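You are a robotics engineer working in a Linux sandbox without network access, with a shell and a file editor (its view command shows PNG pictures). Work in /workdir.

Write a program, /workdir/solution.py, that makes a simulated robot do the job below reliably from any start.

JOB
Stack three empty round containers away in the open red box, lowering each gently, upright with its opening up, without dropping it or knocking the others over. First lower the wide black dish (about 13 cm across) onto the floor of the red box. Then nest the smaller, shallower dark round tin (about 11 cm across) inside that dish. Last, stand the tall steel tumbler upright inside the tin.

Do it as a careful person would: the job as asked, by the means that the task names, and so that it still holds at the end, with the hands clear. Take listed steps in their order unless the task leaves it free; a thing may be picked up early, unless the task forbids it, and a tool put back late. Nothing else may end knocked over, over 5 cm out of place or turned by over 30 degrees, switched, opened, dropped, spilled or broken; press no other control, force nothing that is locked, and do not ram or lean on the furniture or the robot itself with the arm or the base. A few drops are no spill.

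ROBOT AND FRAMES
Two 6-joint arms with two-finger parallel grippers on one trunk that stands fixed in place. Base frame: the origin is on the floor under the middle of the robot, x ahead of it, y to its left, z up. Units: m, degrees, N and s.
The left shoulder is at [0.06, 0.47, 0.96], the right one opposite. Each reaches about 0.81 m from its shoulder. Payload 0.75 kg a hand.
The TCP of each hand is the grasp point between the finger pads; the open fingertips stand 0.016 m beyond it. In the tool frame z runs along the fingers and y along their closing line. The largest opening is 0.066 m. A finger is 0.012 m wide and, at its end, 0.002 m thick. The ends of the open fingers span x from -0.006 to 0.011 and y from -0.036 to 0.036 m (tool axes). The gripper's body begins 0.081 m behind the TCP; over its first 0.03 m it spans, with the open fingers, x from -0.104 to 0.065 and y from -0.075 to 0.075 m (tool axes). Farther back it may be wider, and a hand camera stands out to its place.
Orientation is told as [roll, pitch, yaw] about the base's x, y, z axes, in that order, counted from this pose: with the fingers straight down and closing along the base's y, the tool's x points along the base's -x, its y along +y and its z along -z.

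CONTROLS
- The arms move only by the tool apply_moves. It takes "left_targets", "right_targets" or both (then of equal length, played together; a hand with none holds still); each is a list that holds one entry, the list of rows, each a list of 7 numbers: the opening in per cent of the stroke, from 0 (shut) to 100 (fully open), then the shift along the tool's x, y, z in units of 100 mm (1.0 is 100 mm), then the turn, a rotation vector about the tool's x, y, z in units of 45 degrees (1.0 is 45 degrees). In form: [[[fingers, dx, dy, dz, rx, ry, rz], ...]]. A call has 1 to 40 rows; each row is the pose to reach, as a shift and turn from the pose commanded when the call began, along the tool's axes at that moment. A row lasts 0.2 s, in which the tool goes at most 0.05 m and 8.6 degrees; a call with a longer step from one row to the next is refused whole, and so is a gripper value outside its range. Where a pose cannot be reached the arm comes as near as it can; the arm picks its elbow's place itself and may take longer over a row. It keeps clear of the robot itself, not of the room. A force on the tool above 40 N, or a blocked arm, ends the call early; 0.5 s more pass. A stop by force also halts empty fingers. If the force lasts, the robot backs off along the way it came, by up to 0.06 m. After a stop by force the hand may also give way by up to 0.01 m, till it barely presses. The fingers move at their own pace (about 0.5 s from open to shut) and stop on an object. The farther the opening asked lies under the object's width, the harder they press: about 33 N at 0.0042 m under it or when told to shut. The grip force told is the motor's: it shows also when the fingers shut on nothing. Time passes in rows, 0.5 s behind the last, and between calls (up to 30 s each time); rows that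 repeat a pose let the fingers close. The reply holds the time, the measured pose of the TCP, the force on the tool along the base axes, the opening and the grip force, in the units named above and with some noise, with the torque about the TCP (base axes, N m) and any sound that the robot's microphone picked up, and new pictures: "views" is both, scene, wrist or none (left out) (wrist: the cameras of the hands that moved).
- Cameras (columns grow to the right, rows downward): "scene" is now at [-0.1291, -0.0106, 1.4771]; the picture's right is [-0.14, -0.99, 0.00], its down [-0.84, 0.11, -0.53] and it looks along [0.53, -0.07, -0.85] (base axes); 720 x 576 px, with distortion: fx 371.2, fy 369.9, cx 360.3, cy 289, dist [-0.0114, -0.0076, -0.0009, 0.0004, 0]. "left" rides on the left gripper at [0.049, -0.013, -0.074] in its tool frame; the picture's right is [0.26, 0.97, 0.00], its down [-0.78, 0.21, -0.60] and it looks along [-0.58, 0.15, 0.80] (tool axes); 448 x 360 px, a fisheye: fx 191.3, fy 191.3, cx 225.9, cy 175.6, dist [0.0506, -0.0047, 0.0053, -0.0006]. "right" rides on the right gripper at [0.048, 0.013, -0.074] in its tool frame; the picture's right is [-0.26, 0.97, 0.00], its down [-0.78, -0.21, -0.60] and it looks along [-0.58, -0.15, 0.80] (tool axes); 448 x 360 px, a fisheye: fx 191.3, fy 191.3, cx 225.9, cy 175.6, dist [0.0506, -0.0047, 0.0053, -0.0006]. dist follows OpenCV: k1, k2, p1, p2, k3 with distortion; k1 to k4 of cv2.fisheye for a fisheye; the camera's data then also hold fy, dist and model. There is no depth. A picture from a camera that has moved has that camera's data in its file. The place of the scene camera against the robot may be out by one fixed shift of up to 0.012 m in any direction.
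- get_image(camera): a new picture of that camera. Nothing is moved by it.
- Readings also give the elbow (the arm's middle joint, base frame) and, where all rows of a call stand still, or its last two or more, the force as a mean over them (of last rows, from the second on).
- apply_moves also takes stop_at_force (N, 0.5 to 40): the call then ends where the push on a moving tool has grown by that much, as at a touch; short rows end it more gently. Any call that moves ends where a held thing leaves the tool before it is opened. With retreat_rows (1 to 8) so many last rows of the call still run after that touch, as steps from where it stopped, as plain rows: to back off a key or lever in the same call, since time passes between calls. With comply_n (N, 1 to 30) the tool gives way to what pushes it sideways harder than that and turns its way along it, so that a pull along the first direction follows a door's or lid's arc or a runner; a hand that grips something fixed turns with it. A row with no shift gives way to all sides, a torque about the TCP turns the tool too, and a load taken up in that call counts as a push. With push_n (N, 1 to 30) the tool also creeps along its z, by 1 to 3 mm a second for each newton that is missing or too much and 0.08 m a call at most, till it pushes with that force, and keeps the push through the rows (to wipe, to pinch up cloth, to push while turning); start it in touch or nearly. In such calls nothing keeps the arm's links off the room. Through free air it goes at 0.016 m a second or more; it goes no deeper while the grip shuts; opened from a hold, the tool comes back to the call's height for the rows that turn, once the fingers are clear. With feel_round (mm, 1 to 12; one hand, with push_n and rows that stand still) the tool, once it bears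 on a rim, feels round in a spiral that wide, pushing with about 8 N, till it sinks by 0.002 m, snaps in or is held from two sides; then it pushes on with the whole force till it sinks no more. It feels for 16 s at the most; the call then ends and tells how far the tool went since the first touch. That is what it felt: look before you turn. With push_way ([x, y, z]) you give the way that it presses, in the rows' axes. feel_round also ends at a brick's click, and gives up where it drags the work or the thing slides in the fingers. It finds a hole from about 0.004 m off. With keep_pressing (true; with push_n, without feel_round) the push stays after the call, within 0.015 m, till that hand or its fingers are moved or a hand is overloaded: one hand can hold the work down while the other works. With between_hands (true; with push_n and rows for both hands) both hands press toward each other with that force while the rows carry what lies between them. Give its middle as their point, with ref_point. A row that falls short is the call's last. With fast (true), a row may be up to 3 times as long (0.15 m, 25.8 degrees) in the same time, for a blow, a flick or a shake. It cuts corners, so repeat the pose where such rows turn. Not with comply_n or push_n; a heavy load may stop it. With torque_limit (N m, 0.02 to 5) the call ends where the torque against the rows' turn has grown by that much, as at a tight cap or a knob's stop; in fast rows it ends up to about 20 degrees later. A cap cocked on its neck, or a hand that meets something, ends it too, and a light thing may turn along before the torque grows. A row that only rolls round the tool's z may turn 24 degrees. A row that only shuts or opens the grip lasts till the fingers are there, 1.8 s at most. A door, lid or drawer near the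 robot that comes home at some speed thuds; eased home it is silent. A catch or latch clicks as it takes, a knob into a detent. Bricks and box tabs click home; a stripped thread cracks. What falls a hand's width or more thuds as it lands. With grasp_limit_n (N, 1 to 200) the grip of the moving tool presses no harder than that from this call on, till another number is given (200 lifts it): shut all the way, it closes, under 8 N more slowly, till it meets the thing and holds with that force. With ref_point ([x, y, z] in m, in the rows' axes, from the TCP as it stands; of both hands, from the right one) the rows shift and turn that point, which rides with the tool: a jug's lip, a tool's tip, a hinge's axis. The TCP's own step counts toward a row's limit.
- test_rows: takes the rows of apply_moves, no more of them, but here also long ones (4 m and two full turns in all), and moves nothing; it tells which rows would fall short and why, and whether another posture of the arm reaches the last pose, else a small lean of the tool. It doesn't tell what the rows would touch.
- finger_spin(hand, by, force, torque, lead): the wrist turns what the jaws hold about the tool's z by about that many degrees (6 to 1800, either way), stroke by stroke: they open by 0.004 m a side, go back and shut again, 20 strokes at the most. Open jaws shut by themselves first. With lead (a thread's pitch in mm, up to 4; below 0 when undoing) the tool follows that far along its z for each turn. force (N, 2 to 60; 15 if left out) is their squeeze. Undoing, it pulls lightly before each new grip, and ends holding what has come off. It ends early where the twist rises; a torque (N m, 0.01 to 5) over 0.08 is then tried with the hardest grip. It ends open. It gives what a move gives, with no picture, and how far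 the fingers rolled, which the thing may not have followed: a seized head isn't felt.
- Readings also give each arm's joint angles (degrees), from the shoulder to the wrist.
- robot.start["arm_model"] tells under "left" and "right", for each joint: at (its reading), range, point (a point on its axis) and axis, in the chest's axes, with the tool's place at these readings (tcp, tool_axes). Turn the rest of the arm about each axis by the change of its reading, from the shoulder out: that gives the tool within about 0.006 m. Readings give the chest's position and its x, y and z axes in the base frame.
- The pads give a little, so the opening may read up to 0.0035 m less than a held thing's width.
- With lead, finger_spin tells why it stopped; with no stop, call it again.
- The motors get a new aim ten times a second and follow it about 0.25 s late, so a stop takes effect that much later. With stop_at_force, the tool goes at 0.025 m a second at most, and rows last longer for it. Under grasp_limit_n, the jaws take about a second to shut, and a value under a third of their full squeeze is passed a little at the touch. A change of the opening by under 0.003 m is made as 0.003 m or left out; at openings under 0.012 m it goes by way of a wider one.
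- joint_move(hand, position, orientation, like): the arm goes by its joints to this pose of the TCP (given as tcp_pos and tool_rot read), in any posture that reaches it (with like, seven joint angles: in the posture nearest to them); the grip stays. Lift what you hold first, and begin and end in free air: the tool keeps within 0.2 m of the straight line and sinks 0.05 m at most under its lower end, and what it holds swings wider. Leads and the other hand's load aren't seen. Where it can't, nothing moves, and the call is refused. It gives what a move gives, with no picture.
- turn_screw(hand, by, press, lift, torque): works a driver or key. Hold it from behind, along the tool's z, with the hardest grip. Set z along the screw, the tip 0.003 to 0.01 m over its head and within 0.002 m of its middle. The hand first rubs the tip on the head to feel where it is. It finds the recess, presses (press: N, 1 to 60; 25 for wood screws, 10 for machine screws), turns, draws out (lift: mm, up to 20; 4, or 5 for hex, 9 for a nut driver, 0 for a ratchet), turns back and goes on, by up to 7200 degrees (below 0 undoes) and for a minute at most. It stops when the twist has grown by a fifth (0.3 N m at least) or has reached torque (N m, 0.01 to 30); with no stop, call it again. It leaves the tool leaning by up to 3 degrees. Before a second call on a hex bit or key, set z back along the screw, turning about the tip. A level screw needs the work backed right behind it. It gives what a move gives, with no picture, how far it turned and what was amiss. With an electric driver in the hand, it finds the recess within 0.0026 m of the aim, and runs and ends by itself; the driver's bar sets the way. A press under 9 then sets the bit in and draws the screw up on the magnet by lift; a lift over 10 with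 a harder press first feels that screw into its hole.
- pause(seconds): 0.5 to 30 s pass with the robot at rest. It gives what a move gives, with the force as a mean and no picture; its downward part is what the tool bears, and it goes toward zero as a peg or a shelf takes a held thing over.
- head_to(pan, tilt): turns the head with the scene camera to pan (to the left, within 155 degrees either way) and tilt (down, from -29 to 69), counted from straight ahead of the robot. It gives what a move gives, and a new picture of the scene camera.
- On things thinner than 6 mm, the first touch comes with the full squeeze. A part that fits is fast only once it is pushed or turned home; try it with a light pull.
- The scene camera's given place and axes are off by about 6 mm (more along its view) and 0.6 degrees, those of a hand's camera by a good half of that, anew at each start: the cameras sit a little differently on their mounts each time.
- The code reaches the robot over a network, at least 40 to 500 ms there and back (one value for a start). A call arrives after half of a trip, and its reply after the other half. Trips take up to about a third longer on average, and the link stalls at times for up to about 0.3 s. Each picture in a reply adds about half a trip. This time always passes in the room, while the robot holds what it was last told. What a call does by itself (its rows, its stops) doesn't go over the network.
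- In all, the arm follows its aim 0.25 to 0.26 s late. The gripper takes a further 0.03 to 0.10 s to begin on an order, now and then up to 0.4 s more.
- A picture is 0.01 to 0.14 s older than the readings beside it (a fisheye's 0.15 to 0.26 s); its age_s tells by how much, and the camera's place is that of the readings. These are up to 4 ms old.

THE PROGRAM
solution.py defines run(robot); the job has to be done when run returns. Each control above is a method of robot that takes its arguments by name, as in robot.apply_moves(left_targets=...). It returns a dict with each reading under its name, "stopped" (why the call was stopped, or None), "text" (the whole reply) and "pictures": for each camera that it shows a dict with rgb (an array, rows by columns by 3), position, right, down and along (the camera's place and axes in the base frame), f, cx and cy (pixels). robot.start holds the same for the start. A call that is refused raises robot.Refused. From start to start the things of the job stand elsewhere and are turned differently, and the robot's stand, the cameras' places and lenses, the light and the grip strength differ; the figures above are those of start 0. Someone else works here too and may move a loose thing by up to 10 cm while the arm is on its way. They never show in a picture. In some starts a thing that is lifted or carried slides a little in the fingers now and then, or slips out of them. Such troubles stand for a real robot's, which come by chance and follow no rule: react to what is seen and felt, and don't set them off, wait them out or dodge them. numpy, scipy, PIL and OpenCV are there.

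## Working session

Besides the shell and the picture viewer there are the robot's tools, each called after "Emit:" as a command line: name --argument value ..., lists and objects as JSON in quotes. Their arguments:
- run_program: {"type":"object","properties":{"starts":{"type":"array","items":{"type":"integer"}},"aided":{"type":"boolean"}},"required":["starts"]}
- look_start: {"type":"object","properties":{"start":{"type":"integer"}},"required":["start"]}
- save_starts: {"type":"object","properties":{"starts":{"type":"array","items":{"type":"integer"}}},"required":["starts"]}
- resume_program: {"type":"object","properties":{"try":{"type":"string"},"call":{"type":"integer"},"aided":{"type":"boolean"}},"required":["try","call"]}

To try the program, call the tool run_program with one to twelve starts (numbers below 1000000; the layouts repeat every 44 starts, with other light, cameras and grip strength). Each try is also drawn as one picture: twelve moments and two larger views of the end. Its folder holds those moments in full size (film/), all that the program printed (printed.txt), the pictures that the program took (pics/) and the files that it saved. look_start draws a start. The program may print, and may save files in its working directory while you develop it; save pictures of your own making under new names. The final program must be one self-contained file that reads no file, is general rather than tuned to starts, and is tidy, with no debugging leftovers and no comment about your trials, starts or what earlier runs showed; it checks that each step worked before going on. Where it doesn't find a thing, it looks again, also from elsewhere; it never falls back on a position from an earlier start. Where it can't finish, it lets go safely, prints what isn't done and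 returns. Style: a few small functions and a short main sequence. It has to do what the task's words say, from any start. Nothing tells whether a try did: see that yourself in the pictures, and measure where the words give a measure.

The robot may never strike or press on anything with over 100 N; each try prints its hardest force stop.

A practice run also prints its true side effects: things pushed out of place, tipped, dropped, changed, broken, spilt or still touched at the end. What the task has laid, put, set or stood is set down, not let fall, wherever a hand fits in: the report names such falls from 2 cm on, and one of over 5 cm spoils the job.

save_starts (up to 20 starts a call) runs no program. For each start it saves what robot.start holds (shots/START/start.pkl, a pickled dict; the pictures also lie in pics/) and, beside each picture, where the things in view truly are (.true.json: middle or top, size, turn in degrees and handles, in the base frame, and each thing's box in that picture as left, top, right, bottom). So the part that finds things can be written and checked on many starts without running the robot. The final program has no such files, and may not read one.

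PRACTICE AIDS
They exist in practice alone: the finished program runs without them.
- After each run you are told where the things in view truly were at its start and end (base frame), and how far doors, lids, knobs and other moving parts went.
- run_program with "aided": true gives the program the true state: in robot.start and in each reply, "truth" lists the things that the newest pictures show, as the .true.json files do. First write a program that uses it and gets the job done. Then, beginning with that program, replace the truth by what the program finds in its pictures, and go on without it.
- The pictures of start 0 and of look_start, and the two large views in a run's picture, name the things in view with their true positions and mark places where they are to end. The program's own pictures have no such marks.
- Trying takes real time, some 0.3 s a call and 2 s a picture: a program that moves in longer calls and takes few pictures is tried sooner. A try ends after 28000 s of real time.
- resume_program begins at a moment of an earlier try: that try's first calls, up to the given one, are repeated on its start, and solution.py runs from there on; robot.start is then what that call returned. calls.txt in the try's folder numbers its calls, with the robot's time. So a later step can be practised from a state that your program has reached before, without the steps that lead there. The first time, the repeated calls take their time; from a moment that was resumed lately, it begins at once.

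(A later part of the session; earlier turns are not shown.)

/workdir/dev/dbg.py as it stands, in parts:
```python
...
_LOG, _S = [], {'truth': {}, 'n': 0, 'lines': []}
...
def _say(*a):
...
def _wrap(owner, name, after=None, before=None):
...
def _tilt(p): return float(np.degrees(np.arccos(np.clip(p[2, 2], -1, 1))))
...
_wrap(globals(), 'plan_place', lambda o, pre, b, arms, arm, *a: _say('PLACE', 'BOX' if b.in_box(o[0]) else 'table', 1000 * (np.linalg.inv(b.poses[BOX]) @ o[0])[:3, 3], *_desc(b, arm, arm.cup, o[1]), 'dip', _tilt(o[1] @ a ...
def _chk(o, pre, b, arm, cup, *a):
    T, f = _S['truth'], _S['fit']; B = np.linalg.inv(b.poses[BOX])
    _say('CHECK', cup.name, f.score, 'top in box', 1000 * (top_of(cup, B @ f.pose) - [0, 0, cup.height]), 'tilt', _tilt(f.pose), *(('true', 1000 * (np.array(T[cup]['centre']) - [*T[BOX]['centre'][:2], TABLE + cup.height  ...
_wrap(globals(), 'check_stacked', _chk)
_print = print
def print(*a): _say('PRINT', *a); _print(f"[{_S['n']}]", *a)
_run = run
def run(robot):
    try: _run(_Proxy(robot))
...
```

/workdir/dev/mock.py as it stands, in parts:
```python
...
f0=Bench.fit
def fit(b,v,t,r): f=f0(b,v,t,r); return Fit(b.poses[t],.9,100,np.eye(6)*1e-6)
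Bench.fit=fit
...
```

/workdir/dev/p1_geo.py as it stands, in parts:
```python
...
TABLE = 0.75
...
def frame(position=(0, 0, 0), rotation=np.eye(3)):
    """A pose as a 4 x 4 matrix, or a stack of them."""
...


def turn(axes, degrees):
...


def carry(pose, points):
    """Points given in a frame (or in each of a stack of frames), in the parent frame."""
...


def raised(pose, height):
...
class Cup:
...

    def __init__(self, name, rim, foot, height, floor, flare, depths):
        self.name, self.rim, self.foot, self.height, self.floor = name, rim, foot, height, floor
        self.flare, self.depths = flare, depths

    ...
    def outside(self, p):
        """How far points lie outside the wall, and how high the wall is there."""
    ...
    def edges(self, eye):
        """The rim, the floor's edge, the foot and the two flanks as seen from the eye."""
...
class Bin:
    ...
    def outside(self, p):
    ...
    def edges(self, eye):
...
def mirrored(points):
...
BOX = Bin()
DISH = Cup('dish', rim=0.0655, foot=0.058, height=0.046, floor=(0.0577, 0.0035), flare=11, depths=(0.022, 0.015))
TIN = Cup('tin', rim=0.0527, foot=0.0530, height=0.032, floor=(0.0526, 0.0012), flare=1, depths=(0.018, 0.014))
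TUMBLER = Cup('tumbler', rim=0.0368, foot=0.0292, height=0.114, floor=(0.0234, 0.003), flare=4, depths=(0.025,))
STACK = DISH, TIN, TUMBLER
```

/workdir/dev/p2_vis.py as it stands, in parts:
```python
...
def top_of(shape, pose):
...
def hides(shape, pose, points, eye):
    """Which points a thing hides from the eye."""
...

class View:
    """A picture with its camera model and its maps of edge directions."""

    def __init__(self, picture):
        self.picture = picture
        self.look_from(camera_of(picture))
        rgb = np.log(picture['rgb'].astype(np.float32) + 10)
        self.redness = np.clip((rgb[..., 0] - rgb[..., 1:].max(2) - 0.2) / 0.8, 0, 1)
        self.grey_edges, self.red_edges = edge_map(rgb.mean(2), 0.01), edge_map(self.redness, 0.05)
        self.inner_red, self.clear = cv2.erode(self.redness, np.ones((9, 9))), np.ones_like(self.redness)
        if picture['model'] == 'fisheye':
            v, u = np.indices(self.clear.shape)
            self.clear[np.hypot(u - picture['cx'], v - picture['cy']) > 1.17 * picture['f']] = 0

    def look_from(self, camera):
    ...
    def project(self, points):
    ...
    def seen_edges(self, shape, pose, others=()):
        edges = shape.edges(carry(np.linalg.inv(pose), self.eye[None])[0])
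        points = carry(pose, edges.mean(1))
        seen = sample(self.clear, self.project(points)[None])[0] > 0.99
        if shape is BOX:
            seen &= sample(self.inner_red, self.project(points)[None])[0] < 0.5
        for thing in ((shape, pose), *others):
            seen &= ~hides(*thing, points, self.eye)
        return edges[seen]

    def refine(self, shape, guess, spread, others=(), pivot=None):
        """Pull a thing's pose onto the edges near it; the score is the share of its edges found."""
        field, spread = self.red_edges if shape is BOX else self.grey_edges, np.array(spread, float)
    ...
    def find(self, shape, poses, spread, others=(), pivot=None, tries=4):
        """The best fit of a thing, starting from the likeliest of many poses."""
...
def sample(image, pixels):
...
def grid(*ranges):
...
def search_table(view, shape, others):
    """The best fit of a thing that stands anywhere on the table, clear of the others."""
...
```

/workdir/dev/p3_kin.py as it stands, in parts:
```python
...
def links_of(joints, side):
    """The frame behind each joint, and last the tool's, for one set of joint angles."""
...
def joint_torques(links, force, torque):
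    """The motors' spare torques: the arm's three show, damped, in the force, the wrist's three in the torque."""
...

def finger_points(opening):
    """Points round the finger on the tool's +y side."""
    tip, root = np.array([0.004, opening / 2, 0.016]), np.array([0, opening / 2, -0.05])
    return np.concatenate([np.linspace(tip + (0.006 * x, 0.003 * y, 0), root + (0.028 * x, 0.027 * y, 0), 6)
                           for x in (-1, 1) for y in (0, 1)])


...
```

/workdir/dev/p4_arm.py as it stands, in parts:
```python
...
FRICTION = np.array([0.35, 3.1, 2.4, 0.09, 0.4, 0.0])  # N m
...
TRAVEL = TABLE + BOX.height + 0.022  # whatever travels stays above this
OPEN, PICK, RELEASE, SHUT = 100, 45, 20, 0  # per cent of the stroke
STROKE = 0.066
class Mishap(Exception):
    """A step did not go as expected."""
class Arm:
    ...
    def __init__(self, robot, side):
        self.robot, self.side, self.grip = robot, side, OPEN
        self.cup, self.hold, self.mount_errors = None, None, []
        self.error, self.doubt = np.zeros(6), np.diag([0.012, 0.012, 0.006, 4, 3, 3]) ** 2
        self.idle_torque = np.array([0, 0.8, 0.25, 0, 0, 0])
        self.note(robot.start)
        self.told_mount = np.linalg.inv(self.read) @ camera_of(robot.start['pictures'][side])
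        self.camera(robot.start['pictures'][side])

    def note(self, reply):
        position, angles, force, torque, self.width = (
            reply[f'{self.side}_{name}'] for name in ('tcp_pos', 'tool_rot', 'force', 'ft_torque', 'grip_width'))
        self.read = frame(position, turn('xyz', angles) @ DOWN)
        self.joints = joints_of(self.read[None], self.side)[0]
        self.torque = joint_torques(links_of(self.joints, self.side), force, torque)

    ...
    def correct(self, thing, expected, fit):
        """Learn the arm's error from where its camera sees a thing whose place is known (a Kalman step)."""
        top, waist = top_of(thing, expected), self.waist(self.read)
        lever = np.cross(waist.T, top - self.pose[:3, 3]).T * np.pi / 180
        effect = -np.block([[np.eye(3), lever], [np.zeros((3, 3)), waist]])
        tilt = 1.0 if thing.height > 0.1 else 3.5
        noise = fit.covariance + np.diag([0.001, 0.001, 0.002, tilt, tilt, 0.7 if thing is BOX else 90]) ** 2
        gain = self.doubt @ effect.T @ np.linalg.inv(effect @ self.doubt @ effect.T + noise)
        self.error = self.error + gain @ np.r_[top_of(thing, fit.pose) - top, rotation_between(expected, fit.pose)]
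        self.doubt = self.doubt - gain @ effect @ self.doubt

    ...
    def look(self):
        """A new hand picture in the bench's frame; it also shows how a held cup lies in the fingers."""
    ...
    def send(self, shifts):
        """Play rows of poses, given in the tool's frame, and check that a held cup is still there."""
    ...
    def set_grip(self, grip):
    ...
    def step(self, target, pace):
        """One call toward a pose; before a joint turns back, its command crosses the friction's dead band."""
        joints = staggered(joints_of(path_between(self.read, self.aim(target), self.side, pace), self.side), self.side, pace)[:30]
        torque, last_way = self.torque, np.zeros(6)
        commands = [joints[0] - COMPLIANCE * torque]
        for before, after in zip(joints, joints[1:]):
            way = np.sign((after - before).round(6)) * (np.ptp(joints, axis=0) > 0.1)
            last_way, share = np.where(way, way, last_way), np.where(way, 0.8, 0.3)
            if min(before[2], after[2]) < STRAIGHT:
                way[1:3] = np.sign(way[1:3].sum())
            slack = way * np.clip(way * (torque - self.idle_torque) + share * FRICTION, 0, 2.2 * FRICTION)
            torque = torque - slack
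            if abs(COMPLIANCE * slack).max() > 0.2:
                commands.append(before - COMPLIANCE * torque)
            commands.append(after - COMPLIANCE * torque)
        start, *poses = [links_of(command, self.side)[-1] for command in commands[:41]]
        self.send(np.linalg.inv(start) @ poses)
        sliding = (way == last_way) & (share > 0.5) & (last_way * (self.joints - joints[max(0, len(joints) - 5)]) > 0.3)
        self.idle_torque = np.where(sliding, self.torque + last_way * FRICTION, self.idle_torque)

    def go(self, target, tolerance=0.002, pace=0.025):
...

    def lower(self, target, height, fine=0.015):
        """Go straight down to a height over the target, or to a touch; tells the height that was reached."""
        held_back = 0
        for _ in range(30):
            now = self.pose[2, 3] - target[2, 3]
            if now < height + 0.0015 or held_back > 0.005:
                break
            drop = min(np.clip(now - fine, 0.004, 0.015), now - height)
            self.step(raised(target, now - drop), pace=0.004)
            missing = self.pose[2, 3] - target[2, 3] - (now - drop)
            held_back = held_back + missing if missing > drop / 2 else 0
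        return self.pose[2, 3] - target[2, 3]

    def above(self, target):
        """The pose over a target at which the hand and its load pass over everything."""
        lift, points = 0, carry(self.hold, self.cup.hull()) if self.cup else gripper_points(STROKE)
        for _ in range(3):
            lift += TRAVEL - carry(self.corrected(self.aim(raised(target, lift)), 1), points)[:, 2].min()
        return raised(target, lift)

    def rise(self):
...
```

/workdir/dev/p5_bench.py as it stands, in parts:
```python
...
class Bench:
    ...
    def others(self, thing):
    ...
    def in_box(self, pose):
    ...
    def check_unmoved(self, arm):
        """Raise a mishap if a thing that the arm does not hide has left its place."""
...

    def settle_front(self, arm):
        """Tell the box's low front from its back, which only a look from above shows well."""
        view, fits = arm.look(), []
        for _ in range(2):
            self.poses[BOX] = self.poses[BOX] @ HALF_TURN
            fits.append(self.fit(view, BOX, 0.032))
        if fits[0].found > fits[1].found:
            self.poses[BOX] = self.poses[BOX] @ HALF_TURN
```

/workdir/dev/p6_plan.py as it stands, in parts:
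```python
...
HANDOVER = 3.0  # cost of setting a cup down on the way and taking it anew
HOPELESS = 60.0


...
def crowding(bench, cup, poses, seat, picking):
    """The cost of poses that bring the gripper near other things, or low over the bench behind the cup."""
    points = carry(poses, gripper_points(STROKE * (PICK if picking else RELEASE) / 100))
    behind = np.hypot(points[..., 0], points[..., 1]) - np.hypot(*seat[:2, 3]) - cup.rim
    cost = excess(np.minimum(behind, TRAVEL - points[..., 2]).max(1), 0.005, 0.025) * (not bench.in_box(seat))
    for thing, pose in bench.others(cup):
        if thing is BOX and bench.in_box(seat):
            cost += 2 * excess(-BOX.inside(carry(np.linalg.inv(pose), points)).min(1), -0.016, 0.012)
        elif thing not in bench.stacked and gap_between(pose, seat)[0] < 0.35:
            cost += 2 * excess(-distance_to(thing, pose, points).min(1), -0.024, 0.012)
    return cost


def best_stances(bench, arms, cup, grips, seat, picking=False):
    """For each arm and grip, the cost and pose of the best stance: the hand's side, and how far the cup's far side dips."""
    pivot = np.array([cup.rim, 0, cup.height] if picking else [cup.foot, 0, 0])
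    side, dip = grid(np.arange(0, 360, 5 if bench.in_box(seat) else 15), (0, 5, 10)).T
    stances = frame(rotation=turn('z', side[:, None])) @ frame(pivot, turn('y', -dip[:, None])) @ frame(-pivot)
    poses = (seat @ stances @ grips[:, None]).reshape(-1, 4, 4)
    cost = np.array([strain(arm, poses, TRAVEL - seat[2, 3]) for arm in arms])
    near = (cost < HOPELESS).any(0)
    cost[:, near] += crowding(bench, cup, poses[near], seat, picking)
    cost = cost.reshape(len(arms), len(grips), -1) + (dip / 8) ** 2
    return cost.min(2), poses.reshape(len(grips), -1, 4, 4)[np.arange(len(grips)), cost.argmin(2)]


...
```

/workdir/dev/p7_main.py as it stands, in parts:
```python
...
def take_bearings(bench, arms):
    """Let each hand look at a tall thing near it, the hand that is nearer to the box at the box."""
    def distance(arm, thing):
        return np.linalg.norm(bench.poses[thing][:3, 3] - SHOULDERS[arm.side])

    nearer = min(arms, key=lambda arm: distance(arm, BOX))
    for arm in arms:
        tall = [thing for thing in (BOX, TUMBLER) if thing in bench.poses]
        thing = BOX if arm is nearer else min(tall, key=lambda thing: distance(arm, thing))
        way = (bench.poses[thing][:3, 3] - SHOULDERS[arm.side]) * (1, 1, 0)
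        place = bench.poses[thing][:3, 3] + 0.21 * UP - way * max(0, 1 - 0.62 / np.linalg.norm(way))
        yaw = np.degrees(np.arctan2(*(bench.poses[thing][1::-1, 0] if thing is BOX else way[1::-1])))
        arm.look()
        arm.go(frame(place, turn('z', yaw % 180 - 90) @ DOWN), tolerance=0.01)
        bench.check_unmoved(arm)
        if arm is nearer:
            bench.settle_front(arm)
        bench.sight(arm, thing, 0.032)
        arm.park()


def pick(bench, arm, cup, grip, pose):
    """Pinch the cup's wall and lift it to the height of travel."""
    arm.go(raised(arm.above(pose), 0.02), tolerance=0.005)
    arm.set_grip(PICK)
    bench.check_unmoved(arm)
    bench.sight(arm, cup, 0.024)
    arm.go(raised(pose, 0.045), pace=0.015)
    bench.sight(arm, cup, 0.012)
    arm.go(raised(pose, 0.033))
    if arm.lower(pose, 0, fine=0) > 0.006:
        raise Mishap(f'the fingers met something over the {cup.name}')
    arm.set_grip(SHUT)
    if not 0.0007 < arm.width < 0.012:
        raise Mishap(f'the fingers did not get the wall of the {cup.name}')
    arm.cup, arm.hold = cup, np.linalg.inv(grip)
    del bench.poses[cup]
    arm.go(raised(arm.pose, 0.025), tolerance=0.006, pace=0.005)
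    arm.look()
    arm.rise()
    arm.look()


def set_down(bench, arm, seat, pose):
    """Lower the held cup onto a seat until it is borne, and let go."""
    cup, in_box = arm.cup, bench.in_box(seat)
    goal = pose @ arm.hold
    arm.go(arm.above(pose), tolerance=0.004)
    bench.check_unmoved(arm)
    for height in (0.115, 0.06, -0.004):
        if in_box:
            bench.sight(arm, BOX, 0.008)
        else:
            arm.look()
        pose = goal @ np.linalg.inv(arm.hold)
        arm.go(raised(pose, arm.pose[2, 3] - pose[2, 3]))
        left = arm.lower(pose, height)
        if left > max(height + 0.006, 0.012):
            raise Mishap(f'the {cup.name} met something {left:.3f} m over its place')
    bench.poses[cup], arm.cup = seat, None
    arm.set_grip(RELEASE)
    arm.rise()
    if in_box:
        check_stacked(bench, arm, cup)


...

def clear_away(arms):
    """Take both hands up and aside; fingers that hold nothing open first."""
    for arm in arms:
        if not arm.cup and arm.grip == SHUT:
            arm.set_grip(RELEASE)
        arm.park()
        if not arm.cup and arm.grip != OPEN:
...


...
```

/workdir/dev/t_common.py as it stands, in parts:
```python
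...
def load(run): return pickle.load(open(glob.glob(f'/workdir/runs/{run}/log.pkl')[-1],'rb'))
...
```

```bash
cd /workdir/dev
python - <<'EOF'
s=open('p1_geo.py').read()
s=s.replace("def __init__(self, name, rim, foot, height, floor, flare, depths):","def __init__(self, name, rim, foot, height, floor, flare, depths, release):").replace("self.flare, self.depths = flare, depths","self.flare, self.depths, self.release = flare, depths, release")
s=s.replace("depths=(0.022, 0.015))","depths=(0.022, 0.015), release=20)").replace("depths=(0.018, 0.014))","depths=(0.014,), release=14)").replace("depths=(0.025,))","depths=(0.025,), release=30)")
open('p1_geo.py','w').write(s)

s=open('p2_vis.py').read()
s=s.replace("        self.inner_red, self.clear = cv2.erode(self.redness, np.ones((9, 9))), np.ones_like(self.redness)\n","        self.clear = np.ones_like(self.redness)\n")
s=s.replace('''        if shape is BOX:
            seen &= sample(self.inner_red, self.project(points)[None])[0] < 0.5
        for thing in ((shape, pose), *others):
            seen &= ~hides(*thing, points, self.eye)
        return edges[seen]
''','''        if shape is BOX:
            seen &= on_outline(shape, pose, carry(pose, edges), self.eye)
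        else:
            seen &= ~hides(shape, pose, points, self.eye)
        for thing in others:
            seen &= ~hides(*thing, points, self.eye)
        return edges[seen]
''')
s=s.replace('''class View:''','''def on_outline(shape, pose, edges, eye):
    """Which edges have the thing on one side only, as seen from the eye."""
    ray = edges.mean(1) - eye
    aside = np.cross(ray, edges[:, 1] - edges[:, 0])
    aside *= 0.005 / np.linalg.norm(aside, axis=1, keepdims=True)
    drop = pose[2, 3] - 0.006 - eye[2]
    left, right = (hides(shape, pose, eye + way * drop / np.minimum(way[:, 2:], -1e-3), eye) for way in (ray + aside, ray - aside))
    return left != right


class View:''')
open('p2_vis.py','w').write(s)

s=open('p4_arm.py').read()
s=s.replace("OPEN, PICK, RELEASE, SHUT = 100, 45, 20, 0","OPEN, PICK, SHUT = 100, 45, 0")
s=s.replace("PINCH =","LEGIBLE = np.array([0, 1, 1, 0, 1, 0])  # joints whose friction stands out from the readings' noise\nPINCH =",1)
s=s.replace("self.idle_torque = np.array([0, 0.8, 0.25, 0, 0, 0])","self.torque, self.idle_torque = np.zeros(6), np.array([0, 0.8, 0.25, 0, 0, 0])")
s=s.replace("self.torque = joint_torques(links_of(self.joints, self.side), force, torque)","self.torque = np.where(LEGIBLE, joint_torques(links_of(self.joints, self.side), force, torque), self.torque)")
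s=s.replace("        self.send(np.linalg.inv(start) @ poses)\n","        self.torque = torque\n        self.send(np.linalg.inv(start) @ poses)\n")
s=s.replace("self.idle_torque = np.where(sliding, self.torque + last_way * FRICTION, self.idle_torque)","self.idle_torque += 0.6 * LEGIBLE * sliding * (self.torque + last_way * FRICTION - self.idle_torque)")
s=s.replace("np.where(way, 0.8, 0.3)","np.where(way, 0.75, 0.3)")
s=s.replace('''        tilt = 1.0 if thing.height > 0.1 else 3.5
        noise = fit.covariance + np.diag([0.001, 0.001, 0.002, tilt, tilt, 0.7 if thing is BOX else 90]) ** 2
''','''        tilt = 1.0 if thing.height > 0.1 else 3.0
        noise = 6 * fit.covariance + np.diag([0.001, 0.001, 0.002, tilt, tilt, 0.7 if thing is BOX else 90]) ** 2
''')
a=s.index('    def lower('); b=s.index('    def above(')
s=s[:a]+'''    def lower(self, target, height, fine=0.016):
        """Go down to a height over the target, the last bit in small steps, or to a touch; tells the height reached."""
        held_back = 0
        for _ in range(30):
            now = self.pose[2, 3] - target[2, 3]
            if now < height + 0.002 or held_back > 0.005:
                break
            drop = min(np.clip(now - fine, 0.004, 0.015), now - height)
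            self.step(raised(target, now - drop) if now > fine else raised(self.pose, -drop), pace=0.004)
            missing = self.pose[2, 3] - target[2, 3] - (now - drop)
            held_back = held_back + missing if missing > drop / 2 else 0
        return self.pose[2, 3] - target[2, 3]

'''+s[b:]
open('p4_arm.py','w').write(s)

s=open('p5_bench.py').read()
a=s.index('    def fit('); b=s.index('    def settle_front')
s=s[:a]+'''    def fit(self, view, thing, reach, tilt=4):
        """A thing's fit in a hand picture, sought within this reach of its place."""
        shifts = np.arange(-reach, reach + 0.001, 0.004)
        poses = frame(grid(shifts, shifts, (-0.002 * tilt, 0, 0.002 * tilt))) @ self.poses[thing]
        return view.find(thing, poses, (0.01, 0.01, 0.002 * tilt, tilt, tilt, 4), self.others(thing))

    def sight(self, arm, things, reach):
        """Take the arm's bearings from things under its camera; an empty hand has to see them."""
        view = arm.look()
        for thing in things:
            fit = self.fit(view, thing, reach)
            if fit.score > 0.5:
                arm.correct(thing, self.poses[thing], fit)
                view.look_from(arm.pose @ arm.mount)
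            elif not arm.cup:
                raise Mishap(f'the {arm.side} hand does not see the {thing.name}')
        return view

'''+s[b:]
s=s.replace("if fits[0].found > fits[1].found:","if fits[0].score > fits[1].score:")
open('p5_bench.py','w').write(s)

s=open('p6_plan.py').read()
s=s.replace("(PICK if picking else RELEASE)","(PICK if picking else cup.release)")
s=s.replace('''    stances = frame(rotation=turn('z', side[:, None])) @ frame(pivot, turn('y', -dip[:, None])) @ frame(-pivot)
''','''    stances = frame(rotation=turn('z', side[:, None])) @ frame(pivot, turn('y', -dip[:, None])) @ frame(-pivot)
    if cup is TIN and bench.in_box(seat) and not picking:
        stances = frame(rotation=turn('z', side[:, None])) @ frame(pivot - NESTING, turn('y', -5 - 0.6 * dip[:, None])) @ frame(-pivot)
''').replace("HOPELESS = 60.0","HOPELESS = 60.0\nNESTING = np.array([0.002, 0, 0])")
open('p6_plan.py','w').write(s)

s=open('p7_main.py').read()
s=s.replace("bench.sight(arm, thing, 0.032)","bench.sight(arm, [thing], 0.032)")
a=s.index('def pick('); b=s.index('def clear_away')
s=s[:a]+'''def pick(bench, arm, cup, grip, pose):
    """Pinch the cup's wall and lift it to the height of travel."""
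    arm.go(raised(arm.above(pose), 0.02), tolerance=0.008)
    arm.set_grip(PICK)
    bench.check_unmoved(arm)
    bench.sight(arm, [cup], 0.024)
    arm.go(raised(pose, 0.055), tolerance=0.005, pace=0.015)
    bench.sight(arm, [cup], 0.012)
    if arm.lower(pose, 0, fine=0.002) > 0.006:
        raise Mishap(f'the fingers met something over the {cup.name}')
    arm.set_grip(SHUT)
    if not 0.0007 < arm.width < 0.012:
        raise Mishap(f'the fingers did not get the wall of the {cup.name}')
    arm.cup, arm.hold = cup, np.linalg.inv(grip)
    del bench.poses[cup]
    arm.step(raised(arm.pose, 0.025), pace=0.005)
    arm.look()
    arm.rise()
    arm.look()


def least_height(bench, arm, seat, pose):
    """How far over its pose the hand has to stop so that the outer finger can't wedge between tin and dish."""
    height = -0.004
    if arm.cup is TIN and bench.in_box(seat):
        fingers = mirrored(finger_points(arm.width, count=45))
        points = carry(np.linalg.inv(bench.poses[DISH]) @ pose, fingers)
        height = max(height, (DISH.height - points[DISH.outside(points)[0] > -0.005, 2]).max())
    return height


def set_down(bench, arm, seat, pose):
    """Lower the held cup onto a seat until it is borne, and let go."""
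    cup, goal = arm.cup, pose @ arm.hold
    marks = [BOX, *bench.stacked[:1]] if bench.in_box(seat) else []
    arm.go(arm.above(pose), tolerance=0.008)
    bench.check_unmoved(arm)
    for height in (0.115, 0.065, None):
        bench.sight(arm, marks if height else marks[-1:], 0.008)
        pose = goal @ np.linalg.inv(arm.hold)
        height = height or least_height(bench, arm, seat, pose)
        left = arm.lower(pose, height, fine=max(height, 0) + 0.016 if height < 0.06 else 0)
        if left > max(height + 0.007, 0.018):
            raise Mishap(f'the {cup.name} met something {left:.3f} m over its place')
    bench.poses[cup] = seat
    let_go(arm)
    if marks:
        check_stacked(bench, arm, cup)


def let_go(arm):
    """Open the fingers and rise, first only a little, to see that the cup stays behind."""
    cup, hold, place = arm.cup, arm.hold, arm.pose
    arm.cup = None
    arm.set_grip(cup.release)
    arm.step(raised(place, 0.016), pace=0.004)
    view = arm.look()
    stayed, came = (view.refine(cup, pose @ hold, (0.002, 0.002, 0.002, 3, 3, 1)) for pose in (place, arm.pose))
    print('left', round(stayed.score, 2), round(came.score, 2), round(1000 * (arm.pose - place)[2, 3]), *[round(1000 * (carry(f.pose, np.array([[0, 0, cup.height]])) - carry(place @ hold, np.array([[0, 0, cup.height]])))[0, 2]) for f in (stayed, came)])
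    arm.rise()


def check_stacked(bench, arm, cup):
    """Look from above whether the cup stands level at its place in the box, and note where."""
    arm.set_grip(OPEN)
    view = bench.sight(arm, [BOX], 0.016)
    bench.stacked.append(cup)
    for thing in bench.stacked:
        seat = bench.poses[thing]
        fit = bench.fit(view, thing, 0.024, tilt=1)
        bench.poses[thing] = frame((top_of(thing, fit.pose) - top_of(thing, seat)) * (1, 1, 0)) @ seat


'''+s[b:]
s=s.replace("arm.set_grip(RELEASE)","arm.set_grip(TIN.release)")
open('p7_main.py','w').write(s)
s=open('p3_kin.py').read()
s=s.replace("def finger_points(opening):","def finger_points(opening, count=6):").replace("0.027 * y, 0), 6)","0.027 * y, 0), count)")
open('p3_kin.py','w').write(s)

s=open('dbg.py').read()
a=s.index('def _chk'); b=s.index("_wrap(globals(), 'check_stacked'")
s=s[:a]+'''def _chk(o, pre, b, arm, *a):
    T = _S['truth']; B = np.linalg.inv(b.poses[BOX]); F = {f['name']: f for t, f in _LOG if t == 'fit' and f['n'] == _S['n']}
    for cup in STACK:
        if cup.name in F:
            f = F[cup.name]
            _say('CHECK', cup.name, f['score'], int(f['found']), 'top in box', 1000 * (top_of(cup, B @ f['pose']) - [0, 0, cup.height]), 'tilt', _tilt(f['pose']), *(('true', 1000 * (np.array(T[cup]['centre']) - [*T[BOX]['centre'][:2], TABLE + cup.height / 2]) @ b.poses[BOX][:3, :3], T[cup]['tilt']) if cup in T else ()))
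'''+s[b:]
s=s.replace('''def print(*a): _say('PRINT', *a); _print(f"[{_S['n']}]", *a)''','''def print(*a):
    _say('PRINT', *a)
    if a[0] != 'left': _print(f"[{_S['n']}]", *[str(x)[:110] for x in a])''')
open('dbg.py','w').write(s)
EOF
sed -i 's/def fit(b,v,t,r): f=f0(b,v,t,r)/def fit(b,v,t,r,**k): f=f0(b,v,t,r,**k)/' mock.py
OMP_NUM_THREADS=1 python mock.py & OMP_NUM_THREADS=1 python t14.py; wait; ./build.sh; python - <<'EOF'
from t_common import *
R=np.load('/tmp/fb.npy'); a,b=R[:,1]/R[:,2],R[:,3]/R[:,4]; o=np.argsort(a-b)[:8]; print([(int(R[i,0]),round(a[i],2),round(b[i],2)) for i in o], np.sort(a)[:8].round(2).tolist())
for t,r in load('012_start0'):
    if t=='head_to' and r['n'] in(116,117,118): print(search_table(View(r['pictures']['scene']),BOX,[]).score)
EOF
```

```text
0 [(2, np.float64(-11.8), -171), (15, np.float64(-8.4), -170), (11, np.float64(-1.9), -179), (104, np.float64(-1.5), -89), (30, np.float64(-0.8), -97), (14, np.float64(3.3), 137), (36, np.float64(5.2), 61), (4, np.float64(6.1), -175)]
0.2 [(2, np.float64(-8.6), -171), (15, np.float64(-4.8), -170), (104, np.float64(-2.1), -89), (11, np.float64(0.9), -179), (30, np.float64(2.2), -97), (14, np.float64(4.9), 137), (18, np.float64(4.9), -4), (36, np.float64(5.8), 61)]
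0.3 [(2, np.float64(-7.0), -171), (15, np.float64(-3.0), -170), (104, np.float64(-2.4), -89), (11, np.float64(2.3), -179), (18, np.float64(3.2), -4), (30, np.float64(3.7), -97), (29, np.float64(5.4), -172), (14, np.float64(5.7), 137)]
0.4 [(2, np.float64(-5.4), -171), (104, np.float64(-2.7), -89), (15, np.float64(-1.2), -170), (18, np.float64(1.5), -4), (11, np.float64(3.7), -179), (29, np.float64(4.6), -172), (30, np.float64(5.2), -97), (36, np.float64(6.4), 61)]
0.5 [(2, np.float64(-3.8), -171), (104, np.float64(-3.0), -89), (18, np.float64(-0.2), -4), (15, np.float64(0.6), -170), (29, np.float64(3.8), -172), (11, np.float64(5.1), -179), (30, np.float64(6.7), -97), (36, np.float64(6.7), 61)]
0.6 [(104, np.float64(-3.3), -89), (2, np.float64(-2.2), -171), (18, np.float64(-1.9), -4), (15, np.float64(2.4), -170), (29, np.float64(3.0), -172), (11, np.float64(6.5), -179), (36, np.float64(7.0), 61), (14, np.float64(8.1), 137)]
0.7 [(18, np.float64(-3.6), -4), (104, np.float64(-3.6), -89), (2, np.float64(-0.6), -171), (29, np.float64(2.2), -172), (15, np.float64(4.2), -170), (36, np.float64(7.3), 61), (11, np.float64(7.9), -179), (28, np.float64(8.0), -42)]
left 0.2 0.16 16 -1 16
left 0.14 0.22 16 0 17
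left 0.14 0.22 16 0 17
left 0.25 0.22 16 0 18
left 0.25 0.26 16 0 15
left 0.25 0.26 16 0 15
left 0.25 0.26 16 0 15
left 0.25 0.26 16 0 15
left 0.14 0.29 16 0 17
The dish, the tin and the tumbler are stacked in the box.
299
1017 ../solution.py
[(104, np.float64(0.8), np.float64(0.82)), (18, np.float64(0.71), np.float64(0.72)), (2, np.float64(0.73), np.float64(0.73)), (29, np.float64(0.69), np.float64(0.68)), (15, np.float64(0.64), np.float64(0.62)), (36, np.float64(0.7), np.float64(0.66)), (6, np.float64(0.79), np.float64(0.75)), (21, np.float64(0.89), np.float64(0.84))] [0.64, 0.69, 0.69, 0.7, 0.7, 0.71, 0.73, 0.73]
0.43612536723719664
0.4475517736430229
0.39833049950144955
```

```bash
cd /workdir/dev; ls; cat build.sh; wc -l p*.py; cat p1_geo.py p2_vis.py
```

```text
a1.py
a2.py
a3.py
boxcal.py
build.sh
cam.py
dbg.py
e1.py
e2.py
e3.py
e4.py
e5.py
e6.py
exp_lib.py
fr.npy
fr.py
kin.py
mock.py
mont.py
mount.pkl
p1_geo.py
p2_vis.py
p3_kin.py
p4_arm.py
p5_bench.py
p6_plan.py
p7_main.py
plan0.py
plan1.py
show.py
steps.py
t1.py
t10.py
t11.py
t12.py
t13.py
t14.py
t15.py
t16.py
t17.py
t18.py
t19.py
t2.py
t20.py
t3.py
t4.py
t5.py
t6.py
t7.py
t8.py
t9.py
t_common.py
v0.py
#!/bin/bash
cd /workdir/dev; cat p[1-7]_*.py > ../solution.py
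[ "$1" = final ] || cat dbg.py >> ../solution.py
python -m py_compile ../solution.py && wc -l ../solution.py; rm -rf ../__pycache__
  129 p1_geo.py
  189 p2_vis.py
  101 p3_kin.py
  169 p4_arm.py
   80 p5_bench.py
  134 p6_plan.py
  140 p7_main.py
   49 plan0.py
   74 plan1.py
 1065 total
"""Stack a dish, a tin and a tumbler in a red box."""
import collections

import cv2
import numpy as np
from scipy.spatial.transform import Rotation

TABLE = 0.75
UP = np.array([0.0, 0.0, 1.0])


# ---------------------------------------------------------------- frames and shapes

def frame(position=(0, 0, 0), rotation=np.eye(3)):
    """A pose as a 4 x 4 matrix, or a stack of them."""
    position = np.asarray(position, float)
    pose = np.zeros(np.broadcast_shapes(position.shape[:-1], rotation.shape[:-2]) + (4, 4))
    pose[..., :3, :3], pose[..., :3, 3], pose[..., 3, 3] = rotation, position, 1
    return pose


def turn(axes, degrees):
    return Rotation.from_euler(axes, degrees, degrees=True).as_matrix()


def carry(pose, points):
    """Points given in a frame (or in each of a stack of frames), in the parent frame."""
    return points @ np.swapaxes(pose[..., :3, :3], -1, -2) + pose[..., None, :3, 3]


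def raised(pose, height):
    return frame(height * UP) @ pose


def rotation_between(a, b):
    """The turn from pose a to pose b about the parent's axes, as a vector in degrees."""
    return Rotation.from_matrix(b[..., :3, :3] @ a[:3, :3].T).as_rotvec(degrees=True)


def gap_between(a, b):
    """The distance and the angle between two poses."""
    return np.linalg.norm(b[:3, 3] - a[:3, 3]), np.linalg.norm(rotation_between(a, b))


def ring(radius, height, count=64):
    angle = np.linspace(0, 2 * np.pi, count + 1)
    return np.column_stack([radius * np.cos(angle), radius * np.sin(angle), height + 0 * angle])


def polyline(corners, spacing):
    """Short segments (n x 2 x 3) along the line through the corners."""
    pieces = []
    for a, b in zip(np.array(corners[:-1]), np.array(corners[1:])):
        points = np.linspace(a, b, max(2, int(np.linalg.norm(b - a) / spacing) + 1))
        pieces.append(np.stack([points[:-1], points[1:]], 1))
    return np.concatenate(pieces)


class Cup:
    """A round open container, pinched by its wall at one of the depths; its origin is the middle of its foot."""

    def __init__(self, name, rim, foot, height, floor, flare, depths, release):
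        self.name, self.rim, self.foot, self.height, self.floor = name, rim, foot, height, floor
        self.flare, self.depths, self.release = flare, depths, release

    def hull(self, margin=0.0):
        return np.vstack([ring(self.rim + margin, self.height + margin, 24), ring(self.foot + margin, -margin, 24)])

    def outside(self, p):
        """How far points lie outside the wall, and how high the wall is there."""
        radius = self.foot + (self.rim - self.foot) * np.minimum(p[..., 2] / self.height, 1)
        return np.hypot(p[..., 0], p[..., 1]) - radius + 0.0003, self.height

    def edges(self, eye):
        """The rim, the floor's edge, the foot and the two flanks as seen from the eye."""
        lines = [polyline(ring(*circle), 1) for circle in ((self.rim, self.height), self.floor, (self.foot, 0))]
        reach = (self.foot + (self.rim - self.foot) * eye[2] / self.height) / np.hypot(*eye[:2])
        if reach < 0.95:
            for a in np.arctan2(eye[1], eye[0]) + np.arccos(reach) * np.array([-1, 1]):
                way = np.array([np.cos(a), np.sin(a), 0])
                lines.append(polyline([self.foot * way, self.rim * way + self.height * UP], 0.005))
        return np.concatenate(lines)


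class Bin:
    """The red box; its origin is the middle of its foot and its x points to the low front wall."""
    name, height, front, gap = 'red box', 0.125, 0.067, 0.063
    top, foot, floor = (0.116, 0.074), (0.112, 0.070), 0.004

    def outside(self, p):
        share = np.minimum(p[..., 2] / self.height, 1)
        u, v = (abs(p[..., i]) - self.foot[i] - (self.top[i] - self.foot[i]) * share + 0.001 for i in (0, 1))
        return np.maximum(u, v), np.where((p[..., 0] > 0.1) & (abs(p[..., 1]) < self.gap), self.front, self.height)

    def inside(self, p):
        """How far points that come down into the box stay from its walls."""
        x, y, z = np.moveaxis(p, -1, 0)
        within = np.minimum(np.minimum(0.071 - abs(y), 0.111 - x), x + 0.101)
        over_front = np.minimum(np.minimum(self.gap - abs(y), z - self.front), x + 0.101)
        return np.maximum(np.maximum(within, over_front), z - self.height)

    def edges(self, eye):
        (a, b), (c, d), h = self.top, self.foot, self.height
        rim = [(-a, 0, h), (-a, b - 0.001, h), (a, b + 0.001, h), (a, self.gap, h), (a, self.gap, self.front), (a, 0, self.front)]
        halves = rim, [(-c, 0, 0), (-c, d, 0), (c, d, 0), (c, 0, 0)], [(c, d, 0), (a, b, h)], [(-c, d, 0), (-a, b, h)]
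        return mirrored(np.concatenate([polyline(corners, 0.007) for corners in halves]))


class Fingers:
    """The outline of the open fingertips in the tool's frame."""
    height = 0.0

    def outside(self, p):
        return np.ones(p.shape[:-1]), 0

    def edges(self, eye):
        return mirrored(polyline([(0.0153, 0.0495, -0.018), (0.0085, 0.0334, 0.0172),
                                  (-0.0012, 0.033, 0.0156), (-0.0175, 0.0375, -0.03)], 0.002))


def mirrored(points):
    return np.concatenate([points, points * [1, -1, 1]])


BOX = Bin()
DISH = Cup('dish', rim=0.0655, foot=0.058, height=0.046, floor=(0.0577, 0.0035), flare=11, depths=(0.022, 0.015), release=20)
TIN = Cup('tin', rim=0.0527, foot=0.0530, height=0.032, floor=(0.0526, 0.0012), flare=1, depths=(0.014,), release=14)
TUMBLER = Cup('tumbler', rim=0.0368, foot=0.0292, height=0.114, floor=(0.0234, 0.003), flare=4, depths=(0.025,), release=30)
STACK = DISH, TIN, TUMBLER


# ---------------------------------------------------------------- seeing

Fit = collections.namedtuple('Fit', 'pose score found covariance')


def nudged(pose, pivot, change):
    """A pose shifted by change[:3] and turned about the pivot by change[3:] (degrees)."""
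    return frame(pivot + change[:3], Rotation.from_rotvec(change[3:], degrees=True).as_matrix()) @ frame(-pivot) @ pose


def top_of(shape, pose):
    return pose[:3, 3] + shape.height * pose[:3, 2]


def hides(shape, pose, points, eye):
    """Which points a thing hides from the eye."""
    points, eye = carry(np.linalg.inv(pose), points), carry(np.linalg.inv(pose), eye[None])[0]
    way = eye - points
    start, end = np.clip(np.add.outer([-0.002, shape.height + 0.002], -points[:, 2]) / np.maximum(way[:, 2], 1e-3), 0, 1)
    ray = points[:, None] + way[:, None] * np.linspace(start, end, 41)[1:].T[..., None]
    outside, top = shape.outside(ray)
    solid = (ray[..., 2] < top - 0.001) & (ray[..., 2] > 0)
    through_wall = ((outside[:, 1:] * outside[:, :-1] < 0) & solid[:, 1:] & solid[:, :-1]).any(1)
    return through_wall | (points[:, 2] < -0.002) & (outside[:, 0] < 0)


def on_outline(shape, pose, edges, eye):
    """Which edges have the thing on one side only, as seen from the eye."""
    ray = edges.mean(1) - eye
    aside = np.cross(ray, edges[:, 1] - edges[:, 0])
    aside *= 0.005 / np.linalg.norm(aside, axis=1, keepdims=True)
    drop = pose[2, 3] - 0.006 - eye[2]
    left, right = (hides(shape, pose, eye + way * drop / np.minimum(way[:, 2:], -1e-3), eye) for way in (ray + aside, ray - aside))
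    return left != right


class View:
    """A picture with its camera model and its maps of edge directions."""

    def __init__(self, picture):
        self.picture = picture
        self.look_from(camera_of(picture))
        rgb = np.log(picture['rgb'].astype(np.float32) + 10)
        self.redness = np.clip((rgb[..., 0] - rgb[..., 1:].max(2) - 0.2) / 0.8, 0, 1)
        self.grey_edges, self.red_edges = edge_map(rgb.mean(2), 0.01), edge_map(self.redness, 0.05)
        self.clear = np.ones_like(self.redness)
        if picture['model'] == 'fisheye':
            v, u = np.indices(self.clear.shape)
            self.clear[np.hypot(u - picture['cx'], v - picture['cy']) > 1.17 * picture['f']] = 0

    def look_from(self, camera):
        self.eye, self.axes = camera[:3, 3], camera[:3, :3]
        return self

    def cover(self, points, margin):
        """Leave out the part of the picture that a convex body with these corners takes, and some pixels more."""
        outline = cv2.convexHull(self.project(points).astype(np.int32))
        cv2.fillConvexPoly(self.clear, outline, 0)
        cv2.polylines(self.clear, [outline], True, 0, 2 * margin)

    def project(self, points):
        x, y, z = np.moveaxis((points - self.eye) @ self.axes, -1, 0)
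        pic, k, r = self.picture, self.picture['dist'], np.hypot(x, y) + 1e-9
        if pic['model'] == 'fisheye':
            t = np.minimum(np.arctan2(r, z), 1.6)
            bent = t * np.polyval([k[3], k[2], k[1], k[0], 1], t * t)
        else:
            t = np.tan(np.minimum(np.arctan2(r, z), 1.1))
            bent = t * np.polyval([k[4], k[1], k[0], 1], t * t)
        return np.stack([pic['cx'] + pic['f'] * bent * x / r, pic['cy'] + pic['fy'] * bent * y / r], -1)

    def trace(self, pose, edges):
        """The pixels and the normals of a thing's edges."""
        a, b = self.project(carry(pose, edges[:, 0])), self.project(carry(pose, edges[:, 1]))
        normal = (b - a)[..., ::-1] * [1, -1]
        return (a + b) / 2, normal / (np.linalg.norm(normal, axis=-1, keepdims=True) + 1e-9)

    def seen_edges(self, shape, pose, others=()):
        edges = shape.edges(carry(np.linalg.inv(pose), self.eye[None])[0])
        points = carry(pose, edges.mean(1))
        seen = sample(self.clear, self.project(points)[None])[0] > 0.99
        if shape is BOX:
            seen &= on_outline(shape, pose, carry(pose, edges), self.eye)
        else:
            seen &= ~hides(shape, pose, points, self.eye)
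        for thing in others:
            seen &= ~hides(*thing, points, self.eye)
        return edges[seen]

    def refine(self, shape, guess, spread, others=(), pivot=None):
        """Pull a thing's pose onto the edges near it; the score is the share of its edges found."""
        field, spread = self.red_edges if shape is BOX else self.grey_edges, np.array(spread, float)
        pivot = top_of(shape, guess) if pivot is None else pivot
        x = np.zeros(6)
        for width in (4, 3, 2.5, 2, 1.5, 1.5, 1.2, 1.2):
            poses = np.array([nudged(guess, pivot, (x + d) * spread) for d in np.vstack([np.zeros(6), np.eye(6) / 100])])
            edges = self.seen_edges(shape, poses[0], others)
            if len(edges) < 12:
                return Fit(guess, 0.0, 0.0, np.diag(spread ** 2))
            (pixels, *shifted), (normal, *_) = self.trace(poses, edges)
            slope = 100 * ((shifted - pixels) * normal).sum(2).T
            offsets = np.linspace(-2.5, 2.5, 21) * width
            for _ in range(3):
                across = response(field, pixels[:, None] + offsets[:, None] * normal[:, None], normal[:, None])
                pull = np.maximum(across, 0) ** 2 * np.exp(-0.5 * (offsets / width) ** 2) * width / 4
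                weight = pull.sum(1) / (pull.sum(1) + 0.15) / (2 * width) ** 2
                covariance = np.linalg.inv(slope.T * weight @ slope + np.eye(6))
                step = covariance @ (slope.T @ (weight * (pull @ offsets) / (pull.sum(1) + 1e-9)) - x)
                x, pixels = x + step, pixels + (slope @ step)[:, None] * normal
        found = np.clip(across[:, 8:13].max(1) / 0.6, -1, 1).sum()
        return Fit(nudged(guess, pivot, x * spread), found / len(edges), found, covariance * np.outer(spread, spread))

    def find(self, shape, poses, spread, others=(), pivot=None, tries=4):
        """The best fit of a thing, starting from the likeliest of many poses."""
        field = cv2.GaussianBlur(self.red_edges if shape is BOX else self.grey_edges, (0, 0), 2 if shape is BOX else 1.2)
        field *= self.clear[..., None]
        edges = shape.edges(carry(np.linalg.inv(poses[len(poses) // 2]), self.eye[None])[0])[::2]
        score = np.concatenate([response(field, *self.trace(poses[i:i + 2000], edges)).mean(1)
                                for i in range(0, len(poses), 2000)])
        fits = []
        for _ in range(tries):
            best = poses[score.argmax()]
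            fits.append(self.refine(shape, best, spread, others, pivot))
            score[(np.linalg.norm(poses[:, :3, 3] - best[:3, 3], axis=1) < 0.01) & (poses[:, :3, 0] @ best[:3, 0] > 0.9)] = -1
        return max(fits, key=lambda fit: fit.found if shape is BOX else fit.score)


def camera_of(picture):
    return frame(picture['position'], np.column_stack([picture[k] for k in ('right', 'down', 'along')]))


def edge_map(image, noise):
    """The gradient with its angle doubled, scaled so that any clean edge gives about 1."""
    image = cv2.GaussianBlur(image, (0, 0), 0.6)
    gx, gy = cv2.Sobel(image, -1, 1, 0) / 8, cv2.Sobel(image, -1, 0, 1) / 8
    power = cv2.GaussianBlur(gx * gx + gy * gy, (0, 0), 2.5) + noise ** 2
    return np.dstack([gx * gx - gy * gy, 2 * gx * gy]) / (2.5 * power[..., None])


def sample(image, pixels):
    return cv2.remap(image, pixels.astype(np.float32), None, cv2.INTER_LINEAR)


def response(field, pixels, normal):
    """How clearly the picture shows an edge with this normal at these pixels."""
    found, nx, ny = sample(field, pixels), normal[..., 0], normal[..., 1]
    return found[..., 0] * (nx * nx - ny * ny) + found[..., 1] * 2 * nx * ny


def grid(*ranges):
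    return np.stack(np.meshgrid(*ranges, indexing='ij'), -1).reshape(-1, len(ranges))


def distance_to(shape, pose, points):
    """How far points are from a thing taken as solid."""
    local = carry(np.linalg.inv(pose), points)
    return np.maximum(shape.outside(local)[0], local[..., 2] - shape.height)


FLAT = (0.005, 0.005, 0.0001, 0.01, 0.01, 4)
HALF_TURN = frame(rotation=turn('z', 180))


def search_table(view, shape, others):
    """The best fit of a thing that stands anywhere on the table, clear of the others."""
    step = 0.008 if shape is BOX else 0.004
    spots = grid(np.arange(0.28, 0.72, step), np.arange(-0.68, 0.62, step), [TABLE])
    if shape is BOX:
        spots = spots[sample(cv2.blur(view.redness, (31, 31)), view.project(spots + 0.06 * UP)[None])[0] > 0.3]
        yaws = np.tile(np.arange(0, 360, 8), len(spots))
        spots = np.repeat(spots, 45, axis=0)
    else:
        for other in others:
            spots = spots[distance_to(*other, spots) > shape.foot - 0.012]
        yaws = np.degrees(np.arctan2(spots[:, 1] - view.eye[1], spots[:, 0] - view.eye[0]))
    if len(spots) == 0:
        return Fit(None, 0.0, 0.0, None)
    return view.find(shape, frame(spots, turn('z', yaws[:, None])), FLAT, others, tries=8)


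def table_edge(view, nearest):
    """The x of the table's front edge: the last long line before the nearest thing."""
    xs = np.arange(0.2, nearest, 0.002)
    line = polyline([(0, -0.45, TABLE), (0, 0.45, TABLE)], 0.005)
    strength = np.max([response(view.grey_edges, *view.trace(frame(np.outer(xs, [1, 0, 0]), turn('z', a)), line)).mean(1)
                       for a in np.arange(-2, 2.1, 0.5)], 0)
    return xs[strength > 0.5][-1] if (strength > 0.5).any() else nearest
```

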